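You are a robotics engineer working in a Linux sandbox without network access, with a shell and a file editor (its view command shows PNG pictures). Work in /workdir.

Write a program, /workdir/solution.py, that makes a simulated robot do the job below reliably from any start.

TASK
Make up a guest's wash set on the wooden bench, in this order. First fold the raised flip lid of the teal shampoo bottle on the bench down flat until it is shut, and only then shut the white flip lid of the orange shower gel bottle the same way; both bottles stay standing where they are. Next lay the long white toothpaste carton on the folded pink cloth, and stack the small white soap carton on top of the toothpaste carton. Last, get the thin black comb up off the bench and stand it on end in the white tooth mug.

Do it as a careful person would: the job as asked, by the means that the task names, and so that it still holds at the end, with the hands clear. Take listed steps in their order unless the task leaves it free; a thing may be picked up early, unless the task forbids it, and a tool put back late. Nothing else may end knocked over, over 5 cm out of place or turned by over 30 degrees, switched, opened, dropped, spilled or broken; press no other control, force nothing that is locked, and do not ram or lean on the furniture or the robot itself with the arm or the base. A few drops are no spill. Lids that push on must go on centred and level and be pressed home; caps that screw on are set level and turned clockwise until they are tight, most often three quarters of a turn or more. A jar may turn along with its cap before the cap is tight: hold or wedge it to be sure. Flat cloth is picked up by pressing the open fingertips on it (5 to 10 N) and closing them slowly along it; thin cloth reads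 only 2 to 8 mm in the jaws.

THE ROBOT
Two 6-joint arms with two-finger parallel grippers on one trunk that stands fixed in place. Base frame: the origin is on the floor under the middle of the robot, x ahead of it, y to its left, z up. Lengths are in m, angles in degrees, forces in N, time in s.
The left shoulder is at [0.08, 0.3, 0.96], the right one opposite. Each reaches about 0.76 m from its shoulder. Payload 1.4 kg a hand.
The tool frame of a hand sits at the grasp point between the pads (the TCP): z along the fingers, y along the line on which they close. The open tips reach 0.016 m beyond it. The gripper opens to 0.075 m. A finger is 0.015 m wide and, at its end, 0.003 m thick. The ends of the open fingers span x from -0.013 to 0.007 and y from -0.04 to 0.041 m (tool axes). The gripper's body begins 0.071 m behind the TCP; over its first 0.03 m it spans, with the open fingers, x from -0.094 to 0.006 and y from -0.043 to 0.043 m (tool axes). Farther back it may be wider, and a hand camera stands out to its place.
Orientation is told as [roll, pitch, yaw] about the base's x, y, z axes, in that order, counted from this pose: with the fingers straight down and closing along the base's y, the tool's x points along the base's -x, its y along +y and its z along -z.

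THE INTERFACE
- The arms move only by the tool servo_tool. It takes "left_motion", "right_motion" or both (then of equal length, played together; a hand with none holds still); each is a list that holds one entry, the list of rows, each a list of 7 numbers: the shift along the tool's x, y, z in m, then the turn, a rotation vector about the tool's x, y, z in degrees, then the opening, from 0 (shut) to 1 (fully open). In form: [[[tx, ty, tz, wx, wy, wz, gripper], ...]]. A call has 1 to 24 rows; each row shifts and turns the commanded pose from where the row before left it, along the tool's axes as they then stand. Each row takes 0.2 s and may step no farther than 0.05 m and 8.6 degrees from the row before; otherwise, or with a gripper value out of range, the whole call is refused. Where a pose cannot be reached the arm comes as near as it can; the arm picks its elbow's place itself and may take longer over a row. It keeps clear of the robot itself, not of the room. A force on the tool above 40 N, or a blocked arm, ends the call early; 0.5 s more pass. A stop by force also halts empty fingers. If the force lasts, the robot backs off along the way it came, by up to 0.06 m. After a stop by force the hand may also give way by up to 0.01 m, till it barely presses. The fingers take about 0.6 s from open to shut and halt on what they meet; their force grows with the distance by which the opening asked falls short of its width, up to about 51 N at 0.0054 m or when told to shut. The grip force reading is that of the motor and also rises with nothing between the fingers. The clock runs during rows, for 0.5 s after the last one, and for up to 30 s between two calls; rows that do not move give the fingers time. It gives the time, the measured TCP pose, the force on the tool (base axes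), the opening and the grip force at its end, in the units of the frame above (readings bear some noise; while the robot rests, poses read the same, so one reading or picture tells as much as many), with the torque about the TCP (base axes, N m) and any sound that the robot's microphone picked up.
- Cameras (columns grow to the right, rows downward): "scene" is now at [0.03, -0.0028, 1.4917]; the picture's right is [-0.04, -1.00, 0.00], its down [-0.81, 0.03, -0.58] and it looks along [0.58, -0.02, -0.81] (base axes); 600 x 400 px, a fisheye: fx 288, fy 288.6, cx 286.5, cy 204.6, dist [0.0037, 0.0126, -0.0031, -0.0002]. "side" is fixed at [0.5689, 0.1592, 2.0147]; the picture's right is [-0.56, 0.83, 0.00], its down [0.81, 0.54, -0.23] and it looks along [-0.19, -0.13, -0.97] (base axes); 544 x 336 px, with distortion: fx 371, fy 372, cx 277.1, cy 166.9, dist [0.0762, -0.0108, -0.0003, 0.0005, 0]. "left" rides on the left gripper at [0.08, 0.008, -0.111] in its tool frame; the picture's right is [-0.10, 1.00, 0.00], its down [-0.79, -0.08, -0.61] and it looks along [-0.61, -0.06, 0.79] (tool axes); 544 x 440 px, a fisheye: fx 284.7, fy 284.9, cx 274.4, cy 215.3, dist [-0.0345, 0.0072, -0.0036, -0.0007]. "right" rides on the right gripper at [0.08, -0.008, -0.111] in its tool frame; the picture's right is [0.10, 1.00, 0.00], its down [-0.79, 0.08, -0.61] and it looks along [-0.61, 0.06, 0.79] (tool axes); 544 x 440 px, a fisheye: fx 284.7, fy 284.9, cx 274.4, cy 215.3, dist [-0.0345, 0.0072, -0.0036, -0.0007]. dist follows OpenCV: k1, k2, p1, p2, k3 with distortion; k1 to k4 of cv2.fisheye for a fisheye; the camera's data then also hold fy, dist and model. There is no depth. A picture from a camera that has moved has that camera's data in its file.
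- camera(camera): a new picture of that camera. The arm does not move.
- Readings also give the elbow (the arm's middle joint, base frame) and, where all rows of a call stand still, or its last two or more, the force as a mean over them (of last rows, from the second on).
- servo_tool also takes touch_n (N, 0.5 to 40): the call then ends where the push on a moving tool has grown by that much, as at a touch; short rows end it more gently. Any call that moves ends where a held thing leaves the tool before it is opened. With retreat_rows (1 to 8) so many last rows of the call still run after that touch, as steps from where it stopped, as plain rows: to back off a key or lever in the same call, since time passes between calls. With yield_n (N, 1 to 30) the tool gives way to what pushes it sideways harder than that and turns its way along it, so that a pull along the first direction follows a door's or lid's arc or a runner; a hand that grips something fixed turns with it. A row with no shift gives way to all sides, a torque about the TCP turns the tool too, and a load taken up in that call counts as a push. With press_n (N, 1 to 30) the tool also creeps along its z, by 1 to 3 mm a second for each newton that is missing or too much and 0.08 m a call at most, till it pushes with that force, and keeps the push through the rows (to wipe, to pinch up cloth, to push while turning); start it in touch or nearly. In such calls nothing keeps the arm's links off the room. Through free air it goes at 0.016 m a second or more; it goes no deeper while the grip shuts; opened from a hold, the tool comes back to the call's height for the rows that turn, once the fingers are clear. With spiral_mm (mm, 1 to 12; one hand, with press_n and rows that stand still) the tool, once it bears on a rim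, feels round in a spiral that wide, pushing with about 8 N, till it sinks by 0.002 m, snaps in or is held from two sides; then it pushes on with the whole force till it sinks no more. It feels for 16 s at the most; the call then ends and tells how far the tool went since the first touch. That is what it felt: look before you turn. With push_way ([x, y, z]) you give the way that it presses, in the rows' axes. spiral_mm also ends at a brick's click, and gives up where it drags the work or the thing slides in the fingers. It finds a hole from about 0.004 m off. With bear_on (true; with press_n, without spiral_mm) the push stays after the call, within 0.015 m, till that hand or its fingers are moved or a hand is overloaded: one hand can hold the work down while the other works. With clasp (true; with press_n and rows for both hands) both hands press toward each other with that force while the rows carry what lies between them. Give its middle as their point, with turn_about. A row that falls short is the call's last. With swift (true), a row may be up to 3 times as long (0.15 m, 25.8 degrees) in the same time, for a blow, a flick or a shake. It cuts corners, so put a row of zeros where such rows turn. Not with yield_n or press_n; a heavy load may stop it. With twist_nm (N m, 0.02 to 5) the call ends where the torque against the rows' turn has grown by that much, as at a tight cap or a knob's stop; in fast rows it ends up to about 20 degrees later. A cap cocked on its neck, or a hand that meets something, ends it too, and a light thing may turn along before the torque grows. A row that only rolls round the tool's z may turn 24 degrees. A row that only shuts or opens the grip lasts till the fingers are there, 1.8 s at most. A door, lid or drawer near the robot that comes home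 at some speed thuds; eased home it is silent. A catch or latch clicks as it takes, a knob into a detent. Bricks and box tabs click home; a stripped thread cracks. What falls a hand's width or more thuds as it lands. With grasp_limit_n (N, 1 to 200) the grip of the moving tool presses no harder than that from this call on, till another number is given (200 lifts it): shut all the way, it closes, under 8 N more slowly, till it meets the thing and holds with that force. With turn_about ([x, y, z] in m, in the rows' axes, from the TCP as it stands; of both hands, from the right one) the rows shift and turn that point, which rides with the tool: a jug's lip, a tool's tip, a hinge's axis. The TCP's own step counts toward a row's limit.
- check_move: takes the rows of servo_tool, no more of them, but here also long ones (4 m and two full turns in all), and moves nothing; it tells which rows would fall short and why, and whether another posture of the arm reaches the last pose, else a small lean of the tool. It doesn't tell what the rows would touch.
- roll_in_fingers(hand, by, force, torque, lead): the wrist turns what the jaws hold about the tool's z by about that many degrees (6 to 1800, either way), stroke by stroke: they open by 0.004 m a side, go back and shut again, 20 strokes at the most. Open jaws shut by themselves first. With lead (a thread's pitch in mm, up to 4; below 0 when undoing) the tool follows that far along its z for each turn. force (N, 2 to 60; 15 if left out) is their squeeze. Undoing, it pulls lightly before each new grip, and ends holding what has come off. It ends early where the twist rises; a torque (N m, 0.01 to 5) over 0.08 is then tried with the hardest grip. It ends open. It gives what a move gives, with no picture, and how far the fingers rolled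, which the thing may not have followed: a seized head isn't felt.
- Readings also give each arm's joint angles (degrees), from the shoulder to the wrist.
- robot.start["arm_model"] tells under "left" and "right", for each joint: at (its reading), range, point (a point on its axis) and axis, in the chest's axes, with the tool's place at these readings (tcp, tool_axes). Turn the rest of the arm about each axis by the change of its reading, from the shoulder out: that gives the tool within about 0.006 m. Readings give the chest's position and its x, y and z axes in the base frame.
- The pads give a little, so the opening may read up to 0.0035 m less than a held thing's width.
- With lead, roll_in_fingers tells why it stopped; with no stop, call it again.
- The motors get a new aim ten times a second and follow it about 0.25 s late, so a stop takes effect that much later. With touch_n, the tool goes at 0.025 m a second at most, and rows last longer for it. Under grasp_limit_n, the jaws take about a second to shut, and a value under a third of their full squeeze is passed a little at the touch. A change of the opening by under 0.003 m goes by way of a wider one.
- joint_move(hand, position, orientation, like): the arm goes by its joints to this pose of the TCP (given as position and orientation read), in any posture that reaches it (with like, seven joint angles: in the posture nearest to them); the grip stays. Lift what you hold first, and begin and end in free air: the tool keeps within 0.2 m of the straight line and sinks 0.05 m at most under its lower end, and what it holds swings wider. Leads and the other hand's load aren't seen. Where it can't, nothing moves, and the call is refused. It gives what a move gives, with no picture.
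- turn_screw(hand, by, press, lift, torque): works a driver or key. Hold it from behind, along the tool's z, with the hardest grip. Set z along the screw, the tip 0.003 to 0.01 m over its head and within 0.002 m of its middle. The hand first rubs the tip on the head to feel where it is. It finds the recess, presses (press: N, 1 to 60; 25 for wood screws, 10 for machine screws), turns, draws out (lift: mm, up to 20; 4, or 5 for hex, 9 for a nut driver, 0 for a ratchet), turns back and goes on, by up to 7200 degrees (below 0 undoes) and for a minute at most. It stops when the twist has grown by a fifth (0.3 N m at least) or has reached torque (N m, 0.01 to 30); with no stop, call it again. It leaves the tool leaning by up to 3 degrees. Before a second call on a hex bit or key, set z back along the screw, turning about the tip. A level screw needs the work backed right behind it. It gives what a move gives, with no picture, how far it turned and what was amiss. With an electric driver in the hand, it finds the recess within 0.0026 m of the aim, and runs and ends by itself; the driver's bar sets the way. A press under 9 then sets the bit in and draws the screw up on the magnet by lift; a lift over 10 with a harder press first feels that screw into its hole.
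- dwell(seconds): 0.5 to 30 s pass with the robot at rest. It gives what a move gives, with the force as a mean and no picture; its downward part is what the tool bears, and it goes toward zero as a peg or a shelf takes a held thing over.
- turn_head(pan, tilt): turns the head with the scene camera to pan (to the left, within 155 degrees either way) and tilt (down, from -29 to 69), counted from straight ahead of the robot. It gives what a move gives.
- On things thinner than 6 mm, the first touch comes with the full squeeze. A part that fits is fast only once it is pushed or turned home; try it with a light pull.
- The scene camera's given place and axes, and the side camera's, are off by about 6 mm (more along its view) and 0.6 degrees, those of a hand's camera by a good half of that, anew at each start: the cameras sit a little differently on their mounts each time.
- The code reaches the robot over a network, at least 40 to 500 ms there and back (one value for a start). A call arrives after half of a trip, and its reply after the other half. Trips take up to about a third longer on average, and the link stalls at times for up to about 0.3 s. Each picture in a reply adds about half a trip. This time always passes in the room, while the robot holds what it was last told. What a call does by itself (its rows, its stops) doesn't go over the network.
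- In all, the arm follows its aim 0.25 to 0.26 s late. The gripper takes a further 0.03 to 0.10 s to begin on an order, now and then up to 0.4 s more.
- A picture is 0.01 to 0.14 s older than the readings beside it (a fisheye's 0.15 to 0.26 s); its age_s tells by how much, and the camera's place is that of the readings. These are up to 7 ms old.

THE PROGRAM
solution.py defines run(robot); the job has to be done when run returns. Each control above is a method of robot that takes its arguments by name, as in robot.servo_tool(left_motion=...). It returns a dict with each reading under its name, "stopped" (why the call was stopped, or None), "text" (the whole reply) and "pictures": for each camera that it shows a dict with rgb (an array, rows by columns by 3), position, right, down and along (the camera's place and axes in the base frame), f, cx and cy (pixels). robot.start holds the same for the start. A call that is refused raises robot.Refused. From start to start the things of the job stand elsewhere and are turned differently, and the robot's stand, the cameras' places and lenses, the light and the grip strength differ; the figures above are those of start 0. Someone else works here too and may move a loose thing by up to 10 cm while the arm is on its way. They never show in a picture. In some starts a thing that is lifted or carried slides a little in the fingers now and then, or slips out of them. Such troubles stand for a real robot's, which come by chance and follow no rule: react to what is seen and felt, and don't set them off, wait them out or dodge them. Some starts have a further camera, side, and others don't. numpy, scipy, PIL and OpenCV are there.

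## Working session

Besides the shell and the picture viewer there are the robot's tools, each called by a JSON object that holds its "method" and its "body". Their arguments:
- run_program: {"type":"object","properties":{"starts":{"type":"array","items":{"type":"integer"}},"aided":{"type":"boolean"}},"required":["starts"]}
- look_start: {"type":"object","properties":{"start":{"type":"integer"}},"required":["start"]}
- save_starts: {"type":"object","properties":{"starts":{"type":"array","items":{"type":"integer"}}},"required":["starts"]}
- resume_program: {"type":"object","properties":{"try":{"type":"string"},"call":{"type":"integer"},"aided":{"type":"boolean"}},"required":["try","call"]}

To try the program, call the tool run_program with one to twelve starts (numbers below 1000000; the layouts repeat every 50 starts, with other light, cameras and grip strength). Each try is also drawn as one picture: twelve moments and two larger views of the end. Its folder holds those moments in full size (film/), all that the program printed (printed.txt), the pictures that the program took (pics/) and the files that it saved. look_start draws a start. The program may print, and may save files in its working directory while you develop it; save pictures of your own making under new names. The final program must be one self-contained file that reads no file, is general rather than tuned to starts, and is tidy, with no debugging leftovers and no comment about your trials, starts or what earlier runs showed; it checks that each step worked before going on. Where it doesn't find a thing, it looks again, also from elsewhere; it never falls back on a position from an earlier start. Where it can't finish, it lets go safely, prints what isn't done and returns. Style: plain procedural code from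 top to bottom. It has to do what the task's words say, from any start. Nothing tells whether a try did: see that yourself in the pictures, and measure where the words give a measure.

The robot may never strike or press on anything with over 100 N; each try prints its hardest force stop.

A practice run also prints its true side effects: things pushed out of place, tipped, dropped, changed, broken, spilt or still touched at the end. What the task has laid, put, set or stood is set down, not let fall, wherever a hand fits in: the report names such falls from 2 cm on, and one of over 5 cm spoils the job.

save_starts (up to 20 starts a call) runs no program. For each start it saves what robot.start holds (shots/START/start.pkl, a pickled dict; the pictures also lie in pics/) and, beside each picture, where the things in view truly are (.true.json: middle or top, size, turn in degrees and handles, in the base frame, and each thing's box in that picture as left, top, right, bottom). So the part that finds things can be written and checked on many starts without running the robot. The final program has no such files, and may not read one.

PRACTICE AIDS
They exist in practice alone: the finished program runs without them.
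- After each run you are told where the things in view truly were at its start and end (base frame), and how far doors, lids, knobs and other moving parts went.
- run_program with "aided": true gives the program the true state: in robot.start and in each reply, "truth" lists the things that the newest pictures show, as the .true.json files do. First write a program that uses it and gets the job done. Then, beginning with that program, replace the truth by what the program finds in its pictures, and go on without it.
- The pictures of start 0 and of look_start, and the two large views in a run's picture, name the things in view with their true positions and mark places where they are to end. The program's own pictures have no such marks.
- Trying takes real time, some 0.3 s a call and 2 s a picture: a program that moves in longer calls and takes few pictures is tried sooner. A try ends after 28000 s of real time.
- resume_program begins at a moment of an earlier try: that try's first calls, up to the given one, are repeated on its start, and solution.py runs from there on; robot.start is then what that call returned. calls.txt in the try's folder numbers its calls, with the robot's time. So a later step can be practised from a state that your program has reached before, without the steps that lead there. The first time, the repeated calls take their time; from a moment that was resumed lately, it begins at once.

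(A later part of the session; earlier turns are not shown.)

```bash
cd /workdir && cat src/d_plan.py src/e_move.py
```

```text
# ---------------------------------------------------------------- choosing poses and paths

def clearance(hand, joints, gap, load=None, touch=()):
    """How far an arm, with a load (name, pose in the hand), keeps from everything.

    The fingers and the load may come up against the bodies named in touch."""
    frames, carried = links(hand, joints), load[0] if load else None
    parts = [(part, pose, False) for _, part, pose in link_solids(hand, frames)[1:]]
    parts += [(part, pose, True) for _, part, pose in finger_solids(hand, frames[-1], gap)]
    parts += [(part, frames[-1] @ load[1], True) for part in (SHAPES[carried] if load else [])]
    points = np.concatenate([placed(pose, part["skin"]) for part, pose, _ in parts], -2)
    radius = np.concatenate([np.full(len(part["skin"]), part["radius"]) for part, _, _ in parts])
    working = np.concatenate([np.full(len(part["skin"]), works) for part, _, works in parts])
    cells = np.clip(np.round((points[..., :2] - TERRAIN_GRID[0, 0, :2]) / 0.01).astype(int), 0,
                    np.array(terrain["height"].shape) - 1)
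    clutter = terrain["height"][cells[..., X], cells[..., Y]]
    room = np.maximum(points[..., Z] - BENCH_TOP - clutter, -placed(inverse(pose_of(BENCH)), points)[..., X] - 0.01)
    room[working & (clutter == 0) & (BENCH in touch)] = 1.0
    other = HANDS[hand == "left"]
    obstacles = thing_solids((carried,)) + link_solids(other, links(other, true_joints(other)))
    for owner, part, pose in obstacles + [("trunk", TRUNK, shift())]:
        near = length(points - placed(pose, part["middle"][None])) < part["size"] + 0.06 + radius
        near &= ~(working & (owner in touch))
        room[near] = np.minimum(room[near], distance_to(part, pose, points[near]))
    return (room - radius).min(-1)


def distance_to(part, pose, points):
    return (placed(inverse(pose), points) @ part["planes"][:, :3].T + part["planes"][:, 3]).max(-1)


def strain(joints):
    """The cost of a posture near the joints' limits or with a nearly straight elbow."""
    room = joint_room(joints)
    return np.where(room > 4 * DEG, 2 * ramp(room, 14 * DEG, 4 * DEG) + 2 * ramp(joints[..., 2], 45 * DEG, 22 * DEG), np.inf)


def easiest(hand, routes, costs, gap, load=None, touch=(), least=0.004, ample=0.025):
    """Of some routes, each a row of tool poses, the one that costs least with its strain and tightness: (cost, index)."""
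    joints = joints_for(hand, routes)
    costs = costs + strain(joints).max(-1)
    best = (np.inf, None)
    for batch in np.array_split(np.argsort(costs), len(costs) // 12 + 1):
        batch = batch[costs[batch] < best[0] - 0.2]
        if not len(batch):
            break
        room = clearance(hand, joints[batch], gap, load, touch).min(-1)
        totals = np.where(room > least, costs[batch] + 4 * ramp(room, ample, least) ** 2, np.inf)
        if totals.min() < best[0]:
            best = (totals.min(), batch[totals.argmin()])
    return best


def joint_line(hand, start, end, distance, angle):
    """Postures evenly spaced from after start up to end, no farther apart at the tool than a distance and an angle."""
    tools = links(hand, np.linspace(start, end, 9))[-1]
    shifts, turns = difference(tools[:-1], tools[1:])
    count = int(8 * max(length(shifts).max() / distance, length(turns).max() / angle)) + 1
    return np.linspace(start, end, count + 1)[1:]


def free_path(hand, goal, gap, load, room):
    """Waypoints from where the arm is to a posture, keeping room from everything wherever the two ends allow."""
    start = true_joints(hand)
    ends = clearance(hand, np.array([start, goal]), gap, load)
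    tools = links(hand, np.array([start, goal]))[-1]
    inward = unit((SHOULDER[hand] - tools)[:, :3, 3] * [1, 1, 0])
    ways = [[]]
    for up, back in combinations((0.02, 0.04, 0.07, 0.11, 0.16), (0.0, 0.04, 0.1)).T:
        first, last = joints_for(hand, shift(*(back * inward + [0, 0, up]).T) @ tools)
        ways += [[first], [last], [first, last]]
    random = np.random.default_rng(0)
    for spread in np.linspace(0.1, 0.6, 200):
        vias = ways[random.integers(1, 46)]
        ways.append(vias[:len(vias) - 1] + [(start + goal) / 2 + random.normal(0, spread, 6)] + vias[-1:])
    paths = [np.array([start] + vias + [goal]) for vias in ways if all(joint_room(via) > 3 * DEG for via in vias)]
    paths.sort(key=lambda path: length(np.diff(path, axis=0)).sum() + 4 * links(hand, path)[-1][:, Z, 3].max())
    best = (-np.inf, None)
    for path in paths:
        steps = np.concatenate([joint_line(hand, a, b, 0.015, 5 * DEG) for a, b in zip(path, path[1:])])
        gone = np.arange(1, len(steps) + 1)
        wanted = np.minimum(room, np.minimum(ends[0] + 0.002 * gone, ends[1] + 0.002 * (len(steps) - gone)) - 0.004)
        spare = (clearance(hand, steps, gap, load) - wanted).min()
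        if spare >= 0:
            return path[1:]
        if spare > best[0]:
            best = (spare, path[1:])
    if best[0] < -room / 2:
        raise RuntimeError("no clear path")
    return best[1]


def backed_off(poses, distance):
    """Tool poses drawn back along the fingers and upward."""
    return shift(*np.moveaxis(distance * unit([0, 0, 0.6] - poses[..., :3, Z]), -1, 0)) @ poses


def grips(name):
    """Ways to grip a thing across its width, in its own frame: (open hand, hand once it has squared the thing, cost).

    The hand may lean about the closing line, and come in skewed or rolled where it can't reach otherwise."""
    if name == COMB:
        side, back, lean, skew, roll = combinations((0, 180), (-0.076, -0.068, -0.06, -0.05, 0.05, 0.06, 0.068, 0.076),
                                                    (-38, -32, -25, -15, -5, 5, 15, 25, 35, 44), (-24, -12, 0, 12, 24), (0,))
        cost, tips = abs(abs(back) - 0.06) / 0.015 + ((lean * np.sign(back) - 22) / 20) ** 2, 0.0
    else:
        backs = (0, 0.015, 0.03, 0.045, 0.06, 0.075) if name == PASTE else (0, 0.01, 0.02, 0.03)
        side, back, lean, skew, roll = combinations((0, 180), backs, (-15, 0, 10, 20, 28, 35, 42, 48),
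                                                    (-24, -12, 0, 12, 24), (-24, -16, -8, 0, 8, 16, 24))
        cost, tips = (back / SIZE[name][X] / 0.22) ** 2 + ((lean - 20) / 25) ** 2, 0.009

    def hand_at(skewed, rolled):
        turned = turn(Z, (side + skewed) * DEG) @ turn(X, rolled * DEG) @ turn(Y, -lean * DEG) @ DOWN
        lowest = np.min([placed(pose, part["skin"])[..., Z].min(-1)
                         for _, part, pose in finger_solids("", turned, OPEN_GAP[name])], 0)
        return shift(-back * np.cos(side * DEG), 0, tips * (1 - abs(rolled) / 40) - lowest) @ turned

    opened, squared = hand_at(skew, roll), hand_at(0, 0)
    approach = np.stack([backed_off(opened, distance) for distance in (0, 0.01, 0.02, 0.03)], 1)
    spare = np.min([distance_to(SHAPES[name][0], shift(), placed(pose, part["skin"])).min((1, 2))
                    for _, part, pose in finger_solids("", approach, OPEN_GAP[name])], 0)
    fits = spare > 0.003
    return opened[fits], squared[fits], (cost + abs(skew) / 8 + abs(roll) / 4 + 3 * ramp(spare, 0.006, 0.003))[fits]


OPEN_GAP = {PASTE: FULL_GAP, SOAP: FULL_GAP, COMB: 0.058}
GRIPS = {name: grips(name) for name in OPEN_GAP}
NEAR = {PASTE: 0.04, SOAP: 0.04, COMB: 0.018}
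LIFT = 0.03
RAKE = 0.035
SHUT_GAP = 0.01


def pick_routes(hand, name, grasps):
    """For each grasp: where to look from, where to look again, the grasp, and the lift."""
    inward = unit((SHOULDER[hand] - grasps)[..., :3, 3] * [1, 1, 0])
    hover = shift(*np.moveaxis(0.015 * inward, -1, 0)) @ backed_off(grasps, 0.08)
    return np.stack([hover, backed_off(grasps, NEAR[name]), grasps, shift(z=LIFT) @ grasps], -3)


def rake_routes():
    """Ways to hook the shut fingertips behind the comb and draw it away from what stands near it: (routes, costs).

    A route, in the comb's frame, is where to look from, above the far edge, down behind it, drawn along, and lifted."""
    side, along, yaw, lean = combinations((-90, 90), (-0.02, -0.01, 0, 0.01, 0.02), (-30, -15, 0, 15, 30), (20, 30, 40, 48))
    hand = turn(Z, yaw * DEG) @ turn(Y, -lean * DEG) @ DOWN @ shift(x=-FINGERTIP[0, X], z=-FINGERTIP[0, Z])
    down = shift(SIZE[COMB][Y] / 2 + 0.009, along) @ hand
    poses = [backed_off(down, 0.08), shift(z=0.015) @ down, down, shift(x=-RAKE - 0.007) @ down,
             shift(x=-RAKE - 0.004, z=0.03) @ down]
    routes = turn(Z, side * DEG)[:, None] @ np.stack(poses, 1)
    ends = turn(Z, side * DEG) @ shift(x=-RAKE) @ turn(Z, -side * DEG)
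    return routes, ends, abs(along) / 0.01 + abs(yaw) / 20 + abs(lean - 30) / 15


def plan_rake():
    """The hand, the route and the comb's pose after it, or None if no rake keeps the comb on the bench."""
    routes, ends, costs = rake_routes()
    pose = pose_of(COMB)
    on_bench = placed(inverse(pose_of(BENCH)) @ pose @ ends, np.zeros((1, 3)))[:, 0, X] > 0.022
    corners = placed(pose @ ends, SHAPES[COMB][0]["skin"])
    room = np.min([distance_to(part, there, corners).min(-1) for _, part, there in thing_solids((COMB,))], 0)
    costs = np.where(on_bench & (room > 0.01), costs, np.inf)
    (_, index), hand = min(((easiest(hand, pose @ routes, costs, SHUT_GAP, touch=(COMB, BENCH), least=-0.002, ample=0.012), hand)
                            for hand in HANDS), key=lambda plan: plan[0][0])
    return None if index is None else (hand, routes[index], ends[index])


def goals(hand, name):
    """Where a thing is to go: (its poses, their costs, what it will touch there)."""
    if name == COMB:
        yaw, end, lean = combinations(np.arange(0, 360, 10), (-1, 1), (-8, 0, 8))
        upright = turn(Z, yaw * DEG) @ turn(Y, (lean - 90) * DEG) @ shift(x=SIZE[COMB][X] / 2) @ turn(Z, (1 - end) * 90 * DEG)
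        poses = shift(*pose_of(MUG)[:2, 3], BENCH_TOP + 0.007) @ upright
        poses = shift(*(-0.05 * poses[:, :3, X] * end[:, None] * [1, 1, 0]).T) @ poses
        return np.concatenate([poses, poses @ turn(X, np.pi)]), np.tile(abs(lean) / 5, 2), (MUG, BENCH)
    base = pose_of(CLOTH if name == PASTE else PASTE)
    middle = placed(base, np.array([[0, 0, SIZE[CLOTH if name == PASTE else PASTE][Z]]]))[0]
    inward = unit((SHOULDER[hand][:3, 3] - middle) * [1, 1, 0])
    yaw, nearer = combinations(np.arange(0, 360, 10) * DEG, (0, 0.01, 0.02, 0.03))
    if name == PASTE:
        off_line = np.sin(heading(base) + yaw - np.arctan2(inward[Y], inward[X]))
        costs, touch = 0.4 * abs(np.cos(2 * yaw)) + 2 * off_line ** 2, (CLOTH,)
    else:
        inward = base[:3, X] * np.sign(base[:3, X] @ inward)
        costs, touch = 3 * abs(np.sin(yaw)), (PASTE,)
    return shift(*(middle + nearer[:, None] * inward).T) @ turn(Z, heading(base) + yaw), costs + (nearer / 0.015) ** 2, touch


def spare_places(name, near):
    """Bare places on the bench near a point, where a thing can be put down: (poses, costs, what it will touch)."""
    marks = np.arange(-0.18, 0.19, 0.03)
    x, y, yaw = combinations(near[X] + marks, near[Y] + marks, np.arange(0, 360, 20) * DEG)
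    poses = shift(x, y, BENCH_TOP) @ turn(Z, yaw)
    on_bench = placed(inverse(pose_of(BENCH)) @ poses, box(*SIZE[name]))[..., X].min(-1) > 0.015
    keep = on_bench & (abs(y) < 0.55)
    return poses[keep], np.hypot(x - near[X], y - near[Y])[keep] / 0.06, (BENCH,)


def place_routes(name, poses, in_hand):
    """For each pose of the thing: the tool above it, half way down, there, and drawn back."""
    there = poses @ inverse(in_hand)
    standing = abs(poses[..., Z, X]) > 0.5
    up = np.where(standing[..., None], 0.118 * poses[..., :3, X] * np.sign(poses[..., Z, X])[..., None], [0, 0, LIFT])
    away = np.where(standing[..., None, None], there @ shift(z=-0.07), backed_off(there, 0.07))
    return np.stack([shift(*np.moveaxis(share * up, -1, 0)) @ there for share in (1, 0.5, 0)] + [away], -3)


def plan_place(hand, name, in_hand, places):
    poses, costs, touch = places
    routes = place_routes(name, poses, in_hand)
    return easiest(hand, routes, costs, OPEN_GAP[name] if name == COMB else FULL_GAP, (name, in_hand), touch, least=0.008)


def onward_costs(hand, name):
    """For each grip, what it costs to bring the thing to its goal with it."""
    squared, which = np.unique(GRIPS[name][1].round(6), axis=0, return_inverse=True)
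    places = goals(hand, name)
    return np.array([plan_place(hand, name, inverse(grip), places)[0] for grip in squared])[which.ravel()]


def plan_pick(hand, name, pose, onward):
    """The best grip on a thing at a pose: (cost, index of the grip)."""
    opened, _, costs = GRIPS[name]
    actual, belief["pose"][name] = belief["pose"][name], pose
    touch = (name, BENCH) if surface_under(pose[:3, 3]) == BENCH_TOP else (name, BENCH, CLOTH)
    best = easiest(hand, pick_routes(hand, name, pose @ opened), costs + onward, OPEN_GAP[name], touch=touch, ample=0.018)
    belief["pose"][name] = actual
    return best


def plan_viewpoint(hand, point, bearing, twist=0.0, room=0.035):
    """A tool pose from which the hand's camera sees a point clear of the fingers, looking about along a bearing."""
    aside = (-28, 28) if held_by(hand) else (0,)
    way, down, distance, roll, pan = combinations(np.arange(-90, 91, 15), (25, 35, 45, 55, 65), (0.22, 0.27, 0.32, 0.38),
                                                  (-40, -20, 0, 20, 40), aside)
    facing = shift(*point) @ turn(Z, bearing + way * DEG) @ turn(Y, (90 + down) * DEG) @ turn(Z, (90 + roll) * DEG)
    eyes = facing @ shift(z=-distance) @ turn(Y, pan * DEG) @ turn(X, -12 * DEG)
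    standing = [item for item in thing_solids() if length(item[2][:2, 3] - point[:2]) > 0.05]
    costs = abs(way) / 30 + abs(down - 45) / 20 + abs(distance - 0.28) / 0.08 + abs(roll - twist) / 30
    costs += 10 * covered(point, eyes[:, :3, 3], standing, 0.02)
    routes, name = (eyes @ inverse(belief["pose"][hand]))[:, None], held_by(hand)
    index = easiest(hand, routes, costs, FULL_GAP, name and (name, belief["pose"][name]), least=room, ample=room + 0.02)[1]
    return None if index is None else routes[index, 0]


# ---------------------------------------------------------------- moving and looking

FRICTION = np.array([0.15, 0.4, 0.45, 0.35, 0.42, 0.38]) * DEG
PAD = np.array([[0.0, 0.0, 0.016]])


def send(robot, hand, rows, **options):
    reply = robot.servo_tool(**{hand + "_motion": [rows]}, **options)
    note_joints(hand, read_pose(reply, hand))
    arms[hand]["gap"] = reply[hand + "_finger_gap"]
    if reply["stopped"]:
        arms[hand].update(aim=arms[hand]["joints"], way=np.zeros(6))
        raise RuntimeError(reply["stopped"])
    return reply


def follow(robot, hand, path, pressing=False):
    """Go through true postures. The aims lead by the joints' friction and by the droop seen after the last free move."""
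    arm = arms[hand]
    wanted = path - joint_error(hand, path)
    stops = [arm["aim"]]
    for before, posture in zip(np.vstack([arm["joints"], wanted]), wanted):
        arm["way"] = np.where(abs(posture - before) > 0.08 * DEG, np.sign(posture - before), arm["way"])
        stops.append(posture + arm["droop"] + FRICTION * arm["way"])
    stops = np.array(stops)
    pace = 0.7 if held_by(hand) else 1.0
    aims = [stops[:1]] + [joint_line(hand, a, b, 0.04 * pace, 7 * DEG * pace) for a, b in zip(stops, stops[1:])]
    tools = links(hand, np.concatenate(aims + [stops[-1:]]))[-1]
    shifts, turns = difference(tools[:-1], tools[1:])
    rows = np.c_[shifts, turns / DEG, np.full(len(shifts), arm["opening"])].tolist()
    heard = [send(robot, hand, rows[i:i + 24]).get("heard") for i in range(0, len(rows), 24)]
    arm["aim"] = stops[-1]
    if not pressing:
        arm["droop"] = arm["aim"] - arm["joints"] - FRICTION * arm["way"]
        if abs(arm["droop"]).max() > 6 * DEG:
            arm.update(aim=arm["joints"], droop=np.zeros(6), way=np.zeros(6))
            raise RuntimeError("the arm fell short")
    return heard


def glide(robot, hand, goal, pressing=False):
    """Move the tool along a straight line."""
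    start = tool(hand)
    offset, rotation = difference(start, goal)
    count = int(max(length(offset) / 0.015, length(rotation) / (4 * DEG))) + 1
    shares = np.arange(1, count + 1)[:, None] / count
    steps = shift(*(shares * offset).T)
    steps[:, :3, :3] = Rotation.from_rotvec(shares * rotation).as_matrix()
    path = joints_for(hand, start @ steps)
    if joint_room(path[-1]) < 0:
        raise RuntimeError("out of reach")
    return follow(robot, hand, path, pressing)


def off_by(hand, goal, point=PAD):
    return (placed(tool(hand), point) - placed(goal, point))[0]


def settle(robot, hand, goal, point=PAD):
    """Glide to a pose and take out what is left, as it shows at a point of the tool."""
    for _ in range(3):
        if length(off_by(hand, goal, point)) > 0.002 or length(difference(tool(hand), goal)[1]) > 0.8 * DEG:
            glide(robot, hand, goal)


def travel(robot, hand, goal, room=0.02):
    """Go to a posture by a clear path."""
    name = held_by(hand)
    gap = max(arms[hand]["gap"], arms[hand]["opening"] * FULL_GAP)
    if abs(goal - true_joints(hand)).max() > 1.5 * DEG:
        follow(robot, hand, free_path(hand, goal, gap, name and (name, belief["pose"][name]), room))


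def set_fingers(robot, hand, gap, force=30):
    arms[hand]["opening"] = gap / FULL_GAP
    send(robot, hand, [[0, 0, 0, 0, 0, 0, gap / FULL_GAP]] * 2, grasp_limit_n=force)


def bear_down(robot, hand, goal, depths):
    """Aim ever deeper under a pose, till the tool stays behind because it bears on something."""
    for depth in depths:
        glide(robot, hand, shift(z=-depth) @ goal, pressing=True)
        if off_by(hand, goal)[Z] + depth > 0.004:
            return True
    return False


def look(robot, camera, target=None):
    view = view_of(camera, robot.camera(camera=camera)["pictures"][camera])
    if BENCH not in belief["pose"]:
        find_bench(view)
    view["seen"] = take_in(view, target)
    return view


def bearing_of(hand, point):
    return np.arctan2(*(point - SHOULDER[hand][:3, 3])[1::-1])


def look_at(robot, hand, point, aside=0.0, twist=0.0, room=0.035, target=None):
    """Bring a hand's camera to see a point. Gives the view, or None if there is no such place."""
    goal = plan_viewpoint(hand, point, bearing_of(hand, point) + aside * DEG, twist, room)
    if goal is None:
        return None
    travel(robot, hand, joints_for(hand, goal), room)
    return look(robot, hand, target)


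def park(robot, hand):
    travel(robot, hand, PARKED[hand])


def nearer_hand(point):
    return HANDS[int(point[Y] < 0.05)]


def find(robot, names):
    """See from above where things are; look from elsewhere for those of them that don't show."""
    wanted = set(names) - look(robot, "scene", names[0])["seen"]
    for name in wanted - belief["missing"]:
        point = pose_of(name)[:3, 3]
        view = look_at(robot, nearer_hand(point), point, target=name)
        park(robot, nearer_hand(point))
        wanted -= view["seen"] if view else set()
    for pan, tilt in ((25, 45), (-25, 55), (0, 50)) if wanted else ():
        robot.turn_head(pan=pan, tilt=tilt)
        wanted -= look(robot, "scene")["seen"]
    for y, aside in itertools.product((0.35, -0.3, 0.15, -0.1), (-30, 30)):
        if wanted:
            point = np.array([pose_of(BENCH)[X, 3] + 0.14, y, BENCH_TOP])
            view = look_at(robot, nearer_hand(point), point, aside)
            park(robot, nearer_hand(point))
            wanted -= view["seen"] if view else set()
    if wanted:
        raise RuntimeError("can't find the " + " or the ".join(sorted(wanted)))


def survey(robot):
    """Clear the head's view, find the things, and learn each arm's errors from a few looks at them."""
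    robot.turn_head(pan=0, tilt=50)
    for hand in HANDS:
        glide(robot, hand, shift(z=0.1) @ tool(hand))
        follow(robot, hand, PARKED[hand][None])
    views = []

    def keep(view):
        if view and view["seen"]:
            views.append((view, pose_of(view["camera"]), robot_solids(view["camera"])))
            map_clutter(views)

    keep(look(robot, "scene"))
    for hand, names in (("left", (SOAP, CLOTH, PASTE)), ("right", (SHAMPOO, COMB, MUG))):
        for name, aside, twist, room in zip(names, (0, 25, -25), (0, -35, 35), (0.06, 0.045, 0.035)):
            if name not in belief["missing"]:
                keep(look_at(robot, hand, pose_of(name)[:3, 3] + [0, 0, 0.03], aside, twist, room))
        park(robot, hand)
```

```bash
cd /workdir && cat src/f_task.py; cat dev/hooks.py; cat lg.sh ov.py; cat dev/load.py dev/dbg.py dev/resume.py
```

```text
# ---------------------------------------------------------------- the lids

LID_PUSHER = shift(z=0.016)
# Where the fingertips go, as (forward, up) from the hinge. They meet the lid rising and well below its rim:
# a level push at the rim jams the lid and tips the bottle.
LID_LOOK = (-0.06, 0.04)
LID_SWEEP = ((-0.036, 0.004), (-0.028, 0.012), (-0.02, 0.02), (-0.016, 0.025), (-0.011, 0.03), (-0.003, 0.032),
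             (0.005, 0.032), (0.013, 0.031), (0.022, 0.026), (0.027, 0.02), (0.03, 0.014))
LID_CLEAR = (0.025, 0.04)


def lid_poses(name, turned, marks):
    forward, up = np.array(marks, float).T
    return pose_of(name) @ HINGES[name] @ shift(forward, 0, up) @ turned[..., None, :, :] @ inverse(LID_PUSHER)


def plan_lid(name):
    """The hand and its orientation, in the bottle's frame, for folding a lid down."""
    yaw, lean = combinations(np.arange(-40, 41, 10), (50, 55, 60, 65, 70, 75))
    turned = turn(Z, yaw * DEG) @ turn(Y, -lean * DEG) @ DOWN
    routes = lid_poses(name, turned, (LID_LOOK, LID_SWEEP[0], LID_SWEEP[-1], LID_CLEAR))
    (_, index), hand = min(((easiest(hand, routes, abs(yaw) / 15 + abs(lean - 65) / 10, SHUT_GAP, touch=(name,)), hand)
                            for hand in HANDS), key=lambda plan: plan[0][0])
    if index is None:
        raise RuntimeError("can't reach the lid")
    return hand, turned[index]


def lid_looks_shut(view, name):
    """Whether a picture fits better with the lid down than raised; the belief takes the better one."""
    before, trials = copy.deepcopy(belief), []
    for angle in (LID_OPEN, 0.0):
        belief.update(copy.deepcopy(before))
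        belief["lid"][name] = angle
        matched, expected = fit(view)[name]
        trials.append((matched - 0.5 * expected, copy.deepcopy(belief)))
    belief.update(max(trials, key=lambda trial: trial[0])[1])
    return trials[1][0] > max(trials[0][0], 0)


def shut_lid(robot, name):
    find(robot, (name,))
    hand, turned = plan_lid(name)
    set_fingers(robot, hand, SHUT_GAP)
    travel(robot, hand, joints_for(hand, lid_poses(name, turned, [LID_LOOK])[0]))
    if name not in look(robot, hand, name)["seen"]:
        raise RuntimeError("the bottle isn't where it was")
    settle(robot, hand, lid_poses(name, turned, LID_SWEEP[:1])[0])
    if name not in look(robot, hand, name)["seen"]:
        raise RuntimeError("the bottle isn't where it was")
    sweep = lid_poses(name, turned, LID_SWEEP)
    settle(robot, hand, sweep[0])
    clicked, pressed = "click" in follow(robot, hand, joints_for(hand, sweep[1:]), pressing=True), False
    for depth in np.arange(0.004, 0.04, 0.004):
        if not clicked and not pressed:
            clicked = "click" in glide(robot, hand, shift(z=-depth) @ sweep[-1], pressing=True)
            pressed = off_by(hand, sweep[-1])[Z] + depth > 0.02
    for pose in lid_poses(name, turned, (LID_CLEAR, LID_LOOK)):
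        glide(robot, hand, pose)
    blur(name, 0.001, 0.2 * DEG)
    shut = lid_looks_shut(view_of(hand, robot.camera(camera=hand)["pictures"][hand]), name)
    park(robot, hand)
    return shut and (clicked or pressed)


# ---------------------------------------------------------------- picking up and setting down

def best_pick(name, pose, onward):
    """The best way for either hand to pick a thing up from a pose: (cost, grip, hand)."""
    return min(((*plan_pick(hand, name, pose, onward[hand]), hand) for hand in HANDS), key=lambda plan: plan[0])


def plan_stopover(hand, name, grip, onward):
    """A place to put a gripped thing down, from where a new grip brings it to its goal: (cost, pose)."""
    in_hand, simple = inverse(GRIPS[name][1][grip]), GRIPS[name][2] < 2
    poses, costs, touch = spare_places(name, pose_of(name)[:3, 3])
    reachable = np.isfinite(strain(joints_for(hand, place_routes(name, poses, in_hand))).max(-1))
    poses, costs = poses[reachable], costs[reachable]
    hovers = backed_off(poses[:, None] @ GRIPS[name][0][simple], 0.05)
    costs = costs + np.min([(strain(joints_for(taker, hovers)) + (GRIPS[name][2] + onward[taker])[simple]).min(-1)
                            for taker in HANDS], 0)
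    best = (np.inf, None)
    for _ in range(25):
        cost, index = plan_place(hand, name, in_hand, (poses, costs, touch))
        if index is None or cost > best[0] - 1:
            break
        best = min(best, (cost + best_pick(name, poses[index], onward)[0] / 2, poses[index]), key=lambda plan: plan[0])
        costs[index] = np.inf
    return best


def plan_transfer(name):
    """How to move a thing: (cost, hand, grip, pose of a handier place to bring it to first or None)."""
    onward = {hand: onward_costs(hand, name) for hand in HANDS}
    cost, grip, hand = best_pick(name, pose_of(name), onward)
    plans = [(cost, hand, grip, None)]
    if cost > 9:
        cost, grip, hand = best_pick(name, pose_of(name), dict.fromkeys(HANDS, 0.0))
        if grip is not None:
            extra, stopover = plan_stopover(hand, name, grip, onward)
            plans.append((cost + extra + 4, hand, grip, stopover))
    return min(plans, key=lambda plan: plan[0])


def moved_since(name, pose):
    corners = box(*SIZE[name])
    return length(placed(pose_of(name), corners) - placed(pose, corners)).max()


def pick_up(robot, name):
    """Come near a thing, looking again on the way, grip it and lift it. Gives the hand and the place planned for it."""
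    hand = None
    for _ in range(4):
        planned, last_hand = pose_of(name).copy(), hand
        cost, hand, grip, stopover = plan_transfer(name)
        if np.isinf(cost):
            raise RuntimeError("can't reach the " + name)
        if last_hand not in (None, hand):
            park(robot, last_hand)
        opened, squared = GRIPS[name][0][grip], GRIPS[name][1][grip]
        set_fingers(robot, hand, OPEN_GAP[name])
        travel(robot, hand, joints_for(hand, pick_routes(hand, name, planned @ opened)[0]))
        if name not in look(robot, hand, name)["seen"]:
            raise RuntimeError("the " + name + " isn't where it was")
        if moved_since(name, planned) > 0.012:
            continue
        settle(robot, hand, pick_routes(hand, name, pose_of(name) @ opened)[1])
        if name in look(robot, hand, name)["seen"] and moved_since(name, planned) < 0.016:
            break
        glide(robot, hand, backed_off(tool(hand), 0.04))
    else:
        raise RuntimeError("the " + name + " can't be made out from near")
    _, near, grasp, _ = pick_routes(hand, name, pose_of(name) @ opened)
    settle(robot, hand, near)
    if name == COMB:
        glide(robot, hand, backed_off(grasp, 0.008))
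        bear_down(robot, hand, grasp, (0.007, 0.011, 0.015))
    else:
        glide(robot, hand, backed_off(grasp, 0.018), pressing=True)
        glide(robot, hand, grasp, pressing=True)
        if length(off_by(hand, grasp)) > 0.012:
            raise RuntimeError("the fingers came down on something")
    set_fingers(robot, hand, 0.0)
    belief["handled"].add(name)
    if abs(arms[hand]["gap"] - SIZE[name][Y]) > 0.007:
        raise RuntimeError("missed the " + name)
    put(name, inverse(squared), IN_FINGERS, hand)
    glide(robot, hand, shift(z=LIFT) @ grasp)
    settle(robot, hand, shift(z=LIFT) @ grasp)
    check_hold(robot, hand, name)
    return hand, stopover


def check_hold(robot, hand, name):
    if abs(arms[hand]["gap"] - SIZE[name][Y]) > 0.007:
        raise RuntimeError("lost the " + name)
    return look(robot, hand)["seen"]


def set_down(robot, hand, name, places):
    """Carry the held thing to the best of the places that a function gives, lower it till it rests, and let go."""
    for _ in range(4):
        index = plan_place(hand, name, belief["pose"][name], places())[1]
        if index is None:
            raise RuntimeError("can't set the " + name + " down as it is held")
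        planned = place_routes(name, places()[0][index], belief["pose"][name])[0]
        travel(robot, hand, joints_for(hand, planned))
        look(robot, "scene")
        check_hold(robot, hand, name)
        if belief["missing"] & set(places()[2]):
            raise RuntimeError("the place for the " + name + " isn't where it was")
        goal = places()[0][index]
        above, half_way, there, away = place_routes(name, goal, belief["pose"][name])
        if length(difference(planned, above)[0]) < 0.012 and length(difference(planned, above)[1]) < 5 * DEG:
            break
    else:
        raise RuntimeError("the " + name + " won't keep still")
    corners = placed(goal, box(*SIZE[name]))
    foot = placed(inverse(there), corners[np.argsort(corners[:, Z])[:8]].mean(0)[None])
    settle(robot, hand, above, foot)
    if name == COMB:
        for share in (0.25, 0.45, 0.7):
            step = shift(*(share * (there - above)[:3, 3])) @ above
            glide(robot, hand, step, pressing=True)
            if off_by(hand, step)[Z] > 0.012:
                glide(robot, hand, above)
                raise RuntimeError("the comb caught on the mug")
    else:
        settle(robot, hand, half_way, foot)
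    if not bear_down(robot, hand, there, (0.0, 0.005, 0.01, 0.015, 0.02, 0.025)):
        raise RuntimeError("nothing bears the " + name)
    let_go(robot, hand, name)
    glide(robot, hand, tool(hand) @ inverse(there) @ away)


def let_go(robot, hand, name):
    put(name, pose_of(name), SET_DOWN)
    set_fingers(robot, hand, FULL_GAP)


def transfer(robot, name, onto):
    """Bring a thing to its goal, by way of a new grip where needed. Gives the hand that set it down there."""
    for _ in range(3):
        find(robot, (name, onto))
        hand, stopover = pick_up(robot, name)
        if stopover is None:
            set_down(robot, hand, name, lambda: goals(hand, name))
            return hand
        poses, _, touch = spare_places(name, stopover[:3, 3])
        offsets, turns = difference(stopover, poses)
        places = (np.r_[stopover[None], poses], np.r_[0, 1 + length(offsets) / 0.02 + length(turns) / 0.2], touch)
        set_down(robot, hand, name, lambda: places)
        look(robot, hand, name)
        park(robot, hand)
    raise RuntimeError("found no grip that brings the " + name + " to its place")


def rests_on(name, base):
    """Whether a thing lies level on another, well inside its edges."""
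    pose = pose_of(name)
    height = placed(inverse(pose_of(base)), pose[None, :3, 3])[0, Z]
    return lies_over(base, pose[:3, 3], -0.2 * SIZE[base][Y]) and abs(height - SIZE[base][Z]) < 0.014 and pose[Z, Z] > 0.98


def lay_carton(robot, name):
    base = CLOTH if name == PASTE else PASTE
    hand = transfer(robot, name, base)
    look(robot, hand, name)
    park(robot, hand)
    find(robot, (name, CLOTH))
    return rests_on(PASTE, CLOTH) and rests_on(name, base)


def comb_in_mug(view):
    """Whether something dark crosses the mug's white mouth."""
    marks, eye = np.arange(-0.026, 0.027, 0.001), pose_of(view["camera"])
    mouth = block(marks, marks, (SIZE[MUG][Z],))
    points = placed(pose_of(MUG), mouth[length(mouth[:, :2]) < 0.026])
    pixels, clear = project(view, eye, points)
    clear &= ~covered(eye[:3, 3], points, thing_solids((MUG, COMB)) + robot_solids(view["camera"]), 0.004)
    light = sample(view["maps"]["light"], pixels[None])[0][clear]
    return clear.mean() > 0.7 and np.mean(light < np.percentile(light, 85) - 0.6) > 0.06


def rake_comb(robot, hand, route, end):
    """Draw the comb along the bench with the shut fingertips."""
    planned = pose_of(COMB).copy()
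    set_fingers(robot, hand, SHUT_GAP)
    travel(robot, hand, joints_for(hand, planned @ route[0]))
    for pose in (backed_off(route[1], 0.02), route[1]):
        if COMB not in look(robot, hand, COMB)["seen"] or moved_since(COMB, planned) > 0.016:
            raise RuntimeError("the comb isn't where it was")
        settle(robot, hand, pose_of(COMB) @ pose)
    _, _, down, drawn, lifted = pose_of(COMB) @ route
    bear_down(robot, hand, down, (0.005, 0.009, 0.013))
    glide(robot, hand, shift(z=-0.007) @ drawn, pressing=True)
    put(COMB, pose_of(COMB) @ end, JUST_FOUND)
    glide(robot, hand, lifted)
    park(robot, hand)


def stand_comb(robot, name):
    for _ in range(2):
        find(robot, (COMB, MUG))
        rake = plan_transfer(COMB)[0] > 7 and plan_rake()
        if not rake:
            break
        rake_comb(robot, *rake)
    hand = transfer(robot, name, MUG)
    park(robot, hand)
    del belief["pose"][COMB], belief["holder"][COMB]
    belief["missing"].add(COMB)
    if comb_in_mug(look(robot, "scene", MUG)):
        return True
    view = look_at(robot, hand, pose_of(MUG)[:3, 3] + [0, 0, 0.1], room=0.09)
    park(robot, hand)
    return bool(view) and comb_in_mug(view)


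# ---------------------------------------------------------------- the job

def clear_hands(robot):
    """After a trouble: put down what is held, open the hands and take them out of the way."""
    for hand in HANDS:
        name = held_by(hand)
        if name:
            set_fingers(robot, hand, 0.0)
        if name and arms[hand]["gap"] > 0.02:
            places = spare_places(name, pose_of(name)[:3, 3])
            set_down(robot, hand, name, lambda: places)
        elif name:
            pose = pose_of(name)
            put(name, shift(*pose[:2, 3], surface_under(pose[:3, 3])) @ turn(Z, heading(pose)), DISTURBED)
            belief["missing"].add(name)
        if abs(true_joints(hand) - PARKED[hand]).max() > 5 * DEG:
            if arms[hand]["opening"] == 0:
                set_fingers(robot, hand, FULL_GAP if name != COMB else OPEN_GAP[COMB])
            routes = np.stack([backed_off(tool(hand), 0.05), tool(hand) @ shift(z=-0.05), shift(z=0.03) @ tool(hand)])
            index = easiest(hand, routes[:, None], np.arange(3.0), arms[hand]["gap"], least=-0.01)[1]
            if index is not None:
                glide(robot, hand, routes[index])
            park(robot, hand)


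STEPS = (("shut the shampoo bottle's lid", shut_lid, SHAMPOO),
         ("shut the shower gel bottle's lid", shut_lid, GEL),
         ("lay the toothpaste carton on the cloth", lay_carton, PASTE),
         ("stack the soap carton on the toothpaste carton", lay_carton, SOAP),
         ("stand the comb in the mug", stand_comb, COMB))


def attempt(robot, action, *arguments):
    try:
        return action(robot, *arguments)
    except (RuntimeError, robot.Refused) as trouble:
        print("Trouble:", trouble)
        return False


def run(robot):
    begin(robot.start)
    attempt(robot, survey)
    for number, (_, action, name) in enumerate(STEPS):
        for _ in range(6):
            if attempt(robot, action, name):
                break
            attempt(robot, clear_hands)
        else:
            print("Not done:", "; ".join(text for text, _, _ in STEPS[number:]))
            return
    print("The wash set is made up.")


# ================= dev hooks
import pickle, time, traceback, sys
np.set_printoptions(suppress=True,precision=1,linewidth=220)
TRUE={SHAMPOO:'shampoo bottle',GEL:'shower gel bottle',CLOTH:'folded cleaning cloth',MUG:'tooth mug',PASTE:'toothpaste box',SOAP:'soap box',COMB:'comb'}
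SHORT={SHAMPOO:'teal',GEL:'oran',CLOTH:'clot',MUG:'mug',PASTE:'past',SOAP:'soap',COMB:'comb',BENCH:'bnch','left fingers':'fing','right fingers':'fing'}
DEV={'n':0,'truth':{},'depth':0,'tally':None,'clock':0,'f':None}
def log(*a):
    if DEV['f'] is None: DEV['f']=open('out.txt','w')
    DEV['f'].write('%3d '%DEV['n']+' '*DEV['depth']+' '.join(str(x) for x in a)+'\n'); DEV['f'].flush()
class Proxy:
    def __init__(s,r): s.r=r; s.start=r.start; s.Refused=r.Refused
    def __getattr__(s,k):
        f=getattr(s.r,k)
        def g(**kw):
            DEV['n']+=1; r=f(**kw); DEV['last']=r
            if k=='camera': DEV['truth']={t['name']:t for t in (r.get('truth') or [])}; DEV['pic']=r['pictures'][kw['camera']]
            if r.get('stopped') or r.get('heard'): log('!!',k,'stopped',r.get('stopped'),'heard',r.get('heard'))
            return r
        return g
def _err(n):
    T=DEV['truth']
    if n not in belief['pose'] or TRUE[n] not in T: return ''
    p=pose_of(n); t=T[TRUE[n]]; c=placed(p,np.array([[0,0,SIZE[n][2]/2]]))[0]; per=90 if n==CLOTH else 180
    e=(c-t['centre'])*1000
    return '[%.0f %.0f %.0f%s]'%(*e,'' if n==MUG or t.get('tilt',0)>20 else ' %.0fd'%((heading(p)/DEG-t.get('yaw',0)+(90 if n in LIDS else 0)+per/2)%per-per/2))
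def _overlay(view):
    im=(np.clip(view['rgb']/255,0,1)**.75*255).astype(np.uint8); eye=pose_of(view['camera'])
    try:
        o,c,p,n,_=outlines(view)
        for a in project(view,eye,p)[0]: cv2.circle(im,tuple(np.round(a).astype(int)),1,(0,255,0),-1)
    except Exception: pass
    cv2.putText(im,'%d %s'%(DEV['n'],view['camera']),(4,16),0,.55,(255,255,0),2)
    cv2.imwrite('ov_%03d.jpg'%DEV['n'],im[...,::-1],[1,88])
_fit=fit
def fit(view):
    t=_fit(view); DEV['tallies'].append(t); return t
DEV['tallies']=[]
_view_of=view_of
def view_of(camera,picture):
    pickle.dump((camera,belief,arms,cameras,terrain['height'],picture,DEV['truth']),open('st_%03d.pkl'%DEV['n'],'wb'))
    return _view_of(camera,picture)
_take_in=take_in
def take_in(view,target=None):
    DEV['tallies']=[]; t0=time.process_time(); seen=_take_in(view,target); k=len(DEV['tallies']); dt=time.process_time()-t0
    b=copy.deepcopy(belief); t=_fit(view); belief.update(b)
    log('look',view['camera'][0],'f%d'%k,' '.join('%s%s %d/%d%s'%('' if n in seen or n not in THINGS else '?',SHORT[n],*t[n],_err(n) if n in THINGS else '') for n in t if t[n][1] and n!=BENCH),('MISSING '+' '.join(SHORT[n] for n in belief['missing'])) if belief['missing'] else '')
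    _overlay(view); return seen
def _gdesc(n,g):
    o=GRIPS[n][0][g]; r=Rotation.from_matrix((o@DOWN)[:3,:3]).as_euler('ZXY',degrees=True)
    return 'x%.0f yaw%.0f roll%.0f lean%.0f'%(o[0,3]*1000,r[0],r[1],-r[2])
def _wrap(name,after=None,before=True):
    f=globals()[name]
    def g(*a,**k):
        if before: log('>',name,*[SHORT.get(x,x) for x in a if isinstance(x,str)]); DEV['depth']+=1
        try: r=f(*a,**k)
        finally:
            if before: DEV['depth']-=1
        if after: log('=',name,after(r,*a,**k))
        return r
    globals()[name]=g
for _n in ('survey','find','pick_up','set_down','rake_comb','clear_hands'):
    if _n in globals(): _wrap(_n)
_wrap('plan_transfer',lambda r,n:'%.1f %s %s %s'%(r[0],r[1],r[2] is not None and _gdesc(n,r[2]),r[3] is not None and r[3][:2,3]*100),False)
_wrap('plan_lid',lambda r,n:(r[0],Rotation.from_matrix((r[1]@DOWN)[:3,:3]).as_euler('ZXY',degrees=True)),False)
_wrap('lid_looks_shut',lambda r,v,n:(_overlay(v),r,[t[n] for t in DEV['tallies'][-2:]],DEV['truth'].get(TRUE[n]+' flip lid',{}).get('now'))[1:],False)
_wrap('comb_in_mug',lambda r,*a:r,False)
_wrap('rests_on',lambda r,n,b:(r,SHORT[n],placed(inverse(pose_of(b)),pose_of(n)[None,:3,3])[0]*1000),False)
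_wrap('set_fingers',lambda r,rb,h,g,*a:'%s %.3f -> %.4f'%(h[0],g,arms[h]['gap']),False)
_wrap('bear_down',lambda r,rb,h,g,d:(r,off_by(h,g)*1000),False)
_wrap('settle',lambda r,rb,h,g,p=PAD:(off_by(h,g,p)*1000,round(length(difference(tool(h),g)[1])/DEG,1)),False)
_wrap('free_path',lambda r,h,g,*a:(h[0],len(r),(g/DEG).round()),False)
def attempt(robot, action, *arguments):
    log('#',action.__name__,*arguments); t0=time.process_time()
    try:
        r=action(robot, *arguments); log('# ->',r,'cpu %.0f'%(time.process_time()-t0)); return r
    except (RuntimeError, robot.Refused) as trouble:
        tb=traceback.extract_tb(sys.exc_info()[2]); log('TROUBLE',trouble,[f.name for f in tb if f.name not in('g','attempt')])
        print("Trouble at",DEV['n'],trouble); return False
_run=run
def run(robot):
    try: _run(Proxy(robot))
    except Exception:
        log(traceback.format_exc()); raise
#!/bin/sh
# lg.sh run start from to [things-to-drop]
awk -v a=$3 -v b=$4 '$1+0>=a && $1+0<=b' /workdir/runs/$(printf %03d $1)_start$2/out.txt | grep -v "> find" | sed -E "s/ \??(${5:-fing}) [0-9]+\/[0-9]+(\[[^]]*\])?//g; s/np.float64//g; s/array//g; s/  +/ /g" | cut -c1-200
import sys,glob,cv2,numpy as np
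d="/workdir/runs/%03d_start%s"%(int(sys.argv[1]),sys.argv[2]); ims=[cv2.imread('%s/ov_%03d.jpg'%(d,int(n))) for n in sys.argv[3:]]
cols=min(len(ims),3 if len(ims)>4 else 2); rows=-(-len(ims)//cols); W=np.zeros((rows*440,cols*544,3),np.uint8)
for i,m in enumerate(ims):
    if m.shape[1]>544: m=m[:,28:572]
    W[i//cols*440:i//cols*440+m.shape[0],i%cols*544:i%cols*544+544]=m
cv2.imwrite('/workdir/view/a.png',W)
import glob
SRC=''.join(open(f).read() for f in sorted(glob.glob('/workdir/src/?_*.py')))
open('/workdir/dev/_all.py','w').write(SRC)
exec(compile(SRC,'/workdir/dev/_all.py','exec')); exec(open('/workdir/dev/dbg.py').read())
# offline helpers; exec'd on top of the program's namespace
import pickle, sys, time, glob, json
np.set_printoptions(suppress=True,precision=2,linewidth=200)
TRUE={SHAMPOO:'shampoo bottle',GEL:'shower gel bottle',CLOTH:'folded cleaning cloth',MUG:'tooth mug',PASTE:'toothpaste box',SOAP:'soap box',COMB:'comb'}
SHORT={SHAMPOO:'teal',GEL:'oran',CLOTH:'clot',MUG:'mug',PASTE:'past',SOAP:'soap',COMB:'comb',BENCH:'bnch','left fingers':'fing','right fingers':'fing'}
def start_truth(s):
    T={}
    for f in glob.glob(f'/workdir/shots/{s%50}/pics/*.true.json'):
        for t in json.load(open(f))['things']: T[t['name']]=t
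    return T
def true_pose(T,n):
    t=T[TRUE[n]]; return shift(t['centre'][0],t['centre'][1],BENCH_TOP)@turn(Z,0 if n in(SHAMPOO,GEL,MUG) else t['yaw']*DEG)
def err(n,T):
    if n not in belief['pose'] or TRUE[n] not in T: return None
    p=pose_of(n); t=T[TRUE[n]]; c=placed(p,np.array([[0,0,SIZE[n][2]/2]]))[0]; per=90 if n==CLOTH else 180
    return np.r_[(c-t['centre'])*1000,0 if n==MUG else (heading(p)/DEG-t.get('yaw',0)+(90 if n in LIDS else 0)+per/2)%per-per/2]
def sheet(ims,cols,name):
    h=max(i.shape[0] for i in ims); w=max(i.shape[1] for i in ims); rows=-(-len(ims)//cols)
    W=np.zeros((rows*h,cols*w,3),np.uint8)
    for i,m in enumerate(ims):
        if m.ndim==2: m=np.dstack([m]*3)
        W[i//cols*h:i//cols*h+m.shape[0],i%cols*w:i%cols*w+m.shape[1]]=m
    cv2.imwrite(name,W[...,::-1])
def overlay(view,S=1,mask=False):
    im=cv2.resize((np.clip(view['rgb']/255,0,1)**.75*255).astype(np.uint8),None,fx=S,fy=S,interpolation=cv2.INTER_CUBIC); eye=pose_of(view['camera'])
    o,c,p,n,_=outlines(view)
    for a in project(view,eye,p)[0]: cv2.circle(im,tuple(np.round((a+.5)*S-.5).astype(int)),1,(0,255,0),-1)
    if mask:
        for ow,part,pose in robot_solids(view['camera']):
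            P=placed(pose,(part['skin'][:,None]+part['radius']*unit(block(*[(-1,0,1)]*3))).reshape(-1,3)); uv,ok=project(view,eye,P)
            if ok.sum()>3: cv2.polylines(im,[cv2.convexHull((uv[ok]*S).astype(np.int32))],True,(255,0,0),1)
    return im
def tstr(t): return ' '.join('%s %d/%d'%(SHORT[n],*t[n]) for n in t if t[n][1])
def restore(run,s,n):
    camera,b,a,c,h,pic,T=pickle.load(open('/workdir/runs/%03d_start%d/st_%03d.pkl'%(run,s,n),'rb'))
    belief.update(b); arms.update(a); cameras.update(c); terrain.update(height=h); return camera,pic,T
def marks(view,S=1,only=None):
    im=cv2.resize((np.clip(view['rgb']/255,0,1)**.7*255).astype(np.uint8),None,fx=S,fy=S,interpolation=cv2.INTER_CUBIC); px,m,pl,fo,ow=view['dbg']
    for a,x,y,f,o in zip(px,m,pl,fo,ow):
        if only is None or o==only: cv2.circle(im,tuple(np.round((a+.5)*S-.5).astype(int)),1 if S<2 else 2,(0,255,0) if x else (255,255,0) if not y else (255,0,255) if f else (255,0,0),-1)
    return im
def crop(view,name,size=300):
    px,m,pl,fo,ow=view['dbg']; p=px[ow==name]; c=(p.min(0)+p.max(0))/2; h=max(30,(p.max(0)-p.min(0)).max()/2+12); S=size/2/h
    im=marks(view,S,name); im=cv2.copyMakeBorder(im,size,size,size,size,0); x,y=(c*S+size/2).astype(int); return im[y:y+size,x:x+size].copy()
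def cases(spec):
    for run,s,hi in spec:
        for f in sorted(glob.glob('/workdir/runs/%03d_start%d/st_*.pkl'%(run,s))):
            if int(f[-7:-4])<=hi: yield run,s,int(f[-7:-4])
GOOD=[(10,0,130),(11,1,180),(11,2,42),(11,3,42),(11,4,125),(11,5,39),(11,9,27),(11,12,41),(11,24,39)]

def restore(path):
    import glob
    camera,b,a,c,h,pic,T=pickle.load(open(glob.glob(path)[0],'rb'))
    belief.update(b); arms.update(a); cameras.update(c); terrain.update(height=h); DEV['truth']=T
    DEV['n']=int(path[-7:-4]); return camera,pic
```

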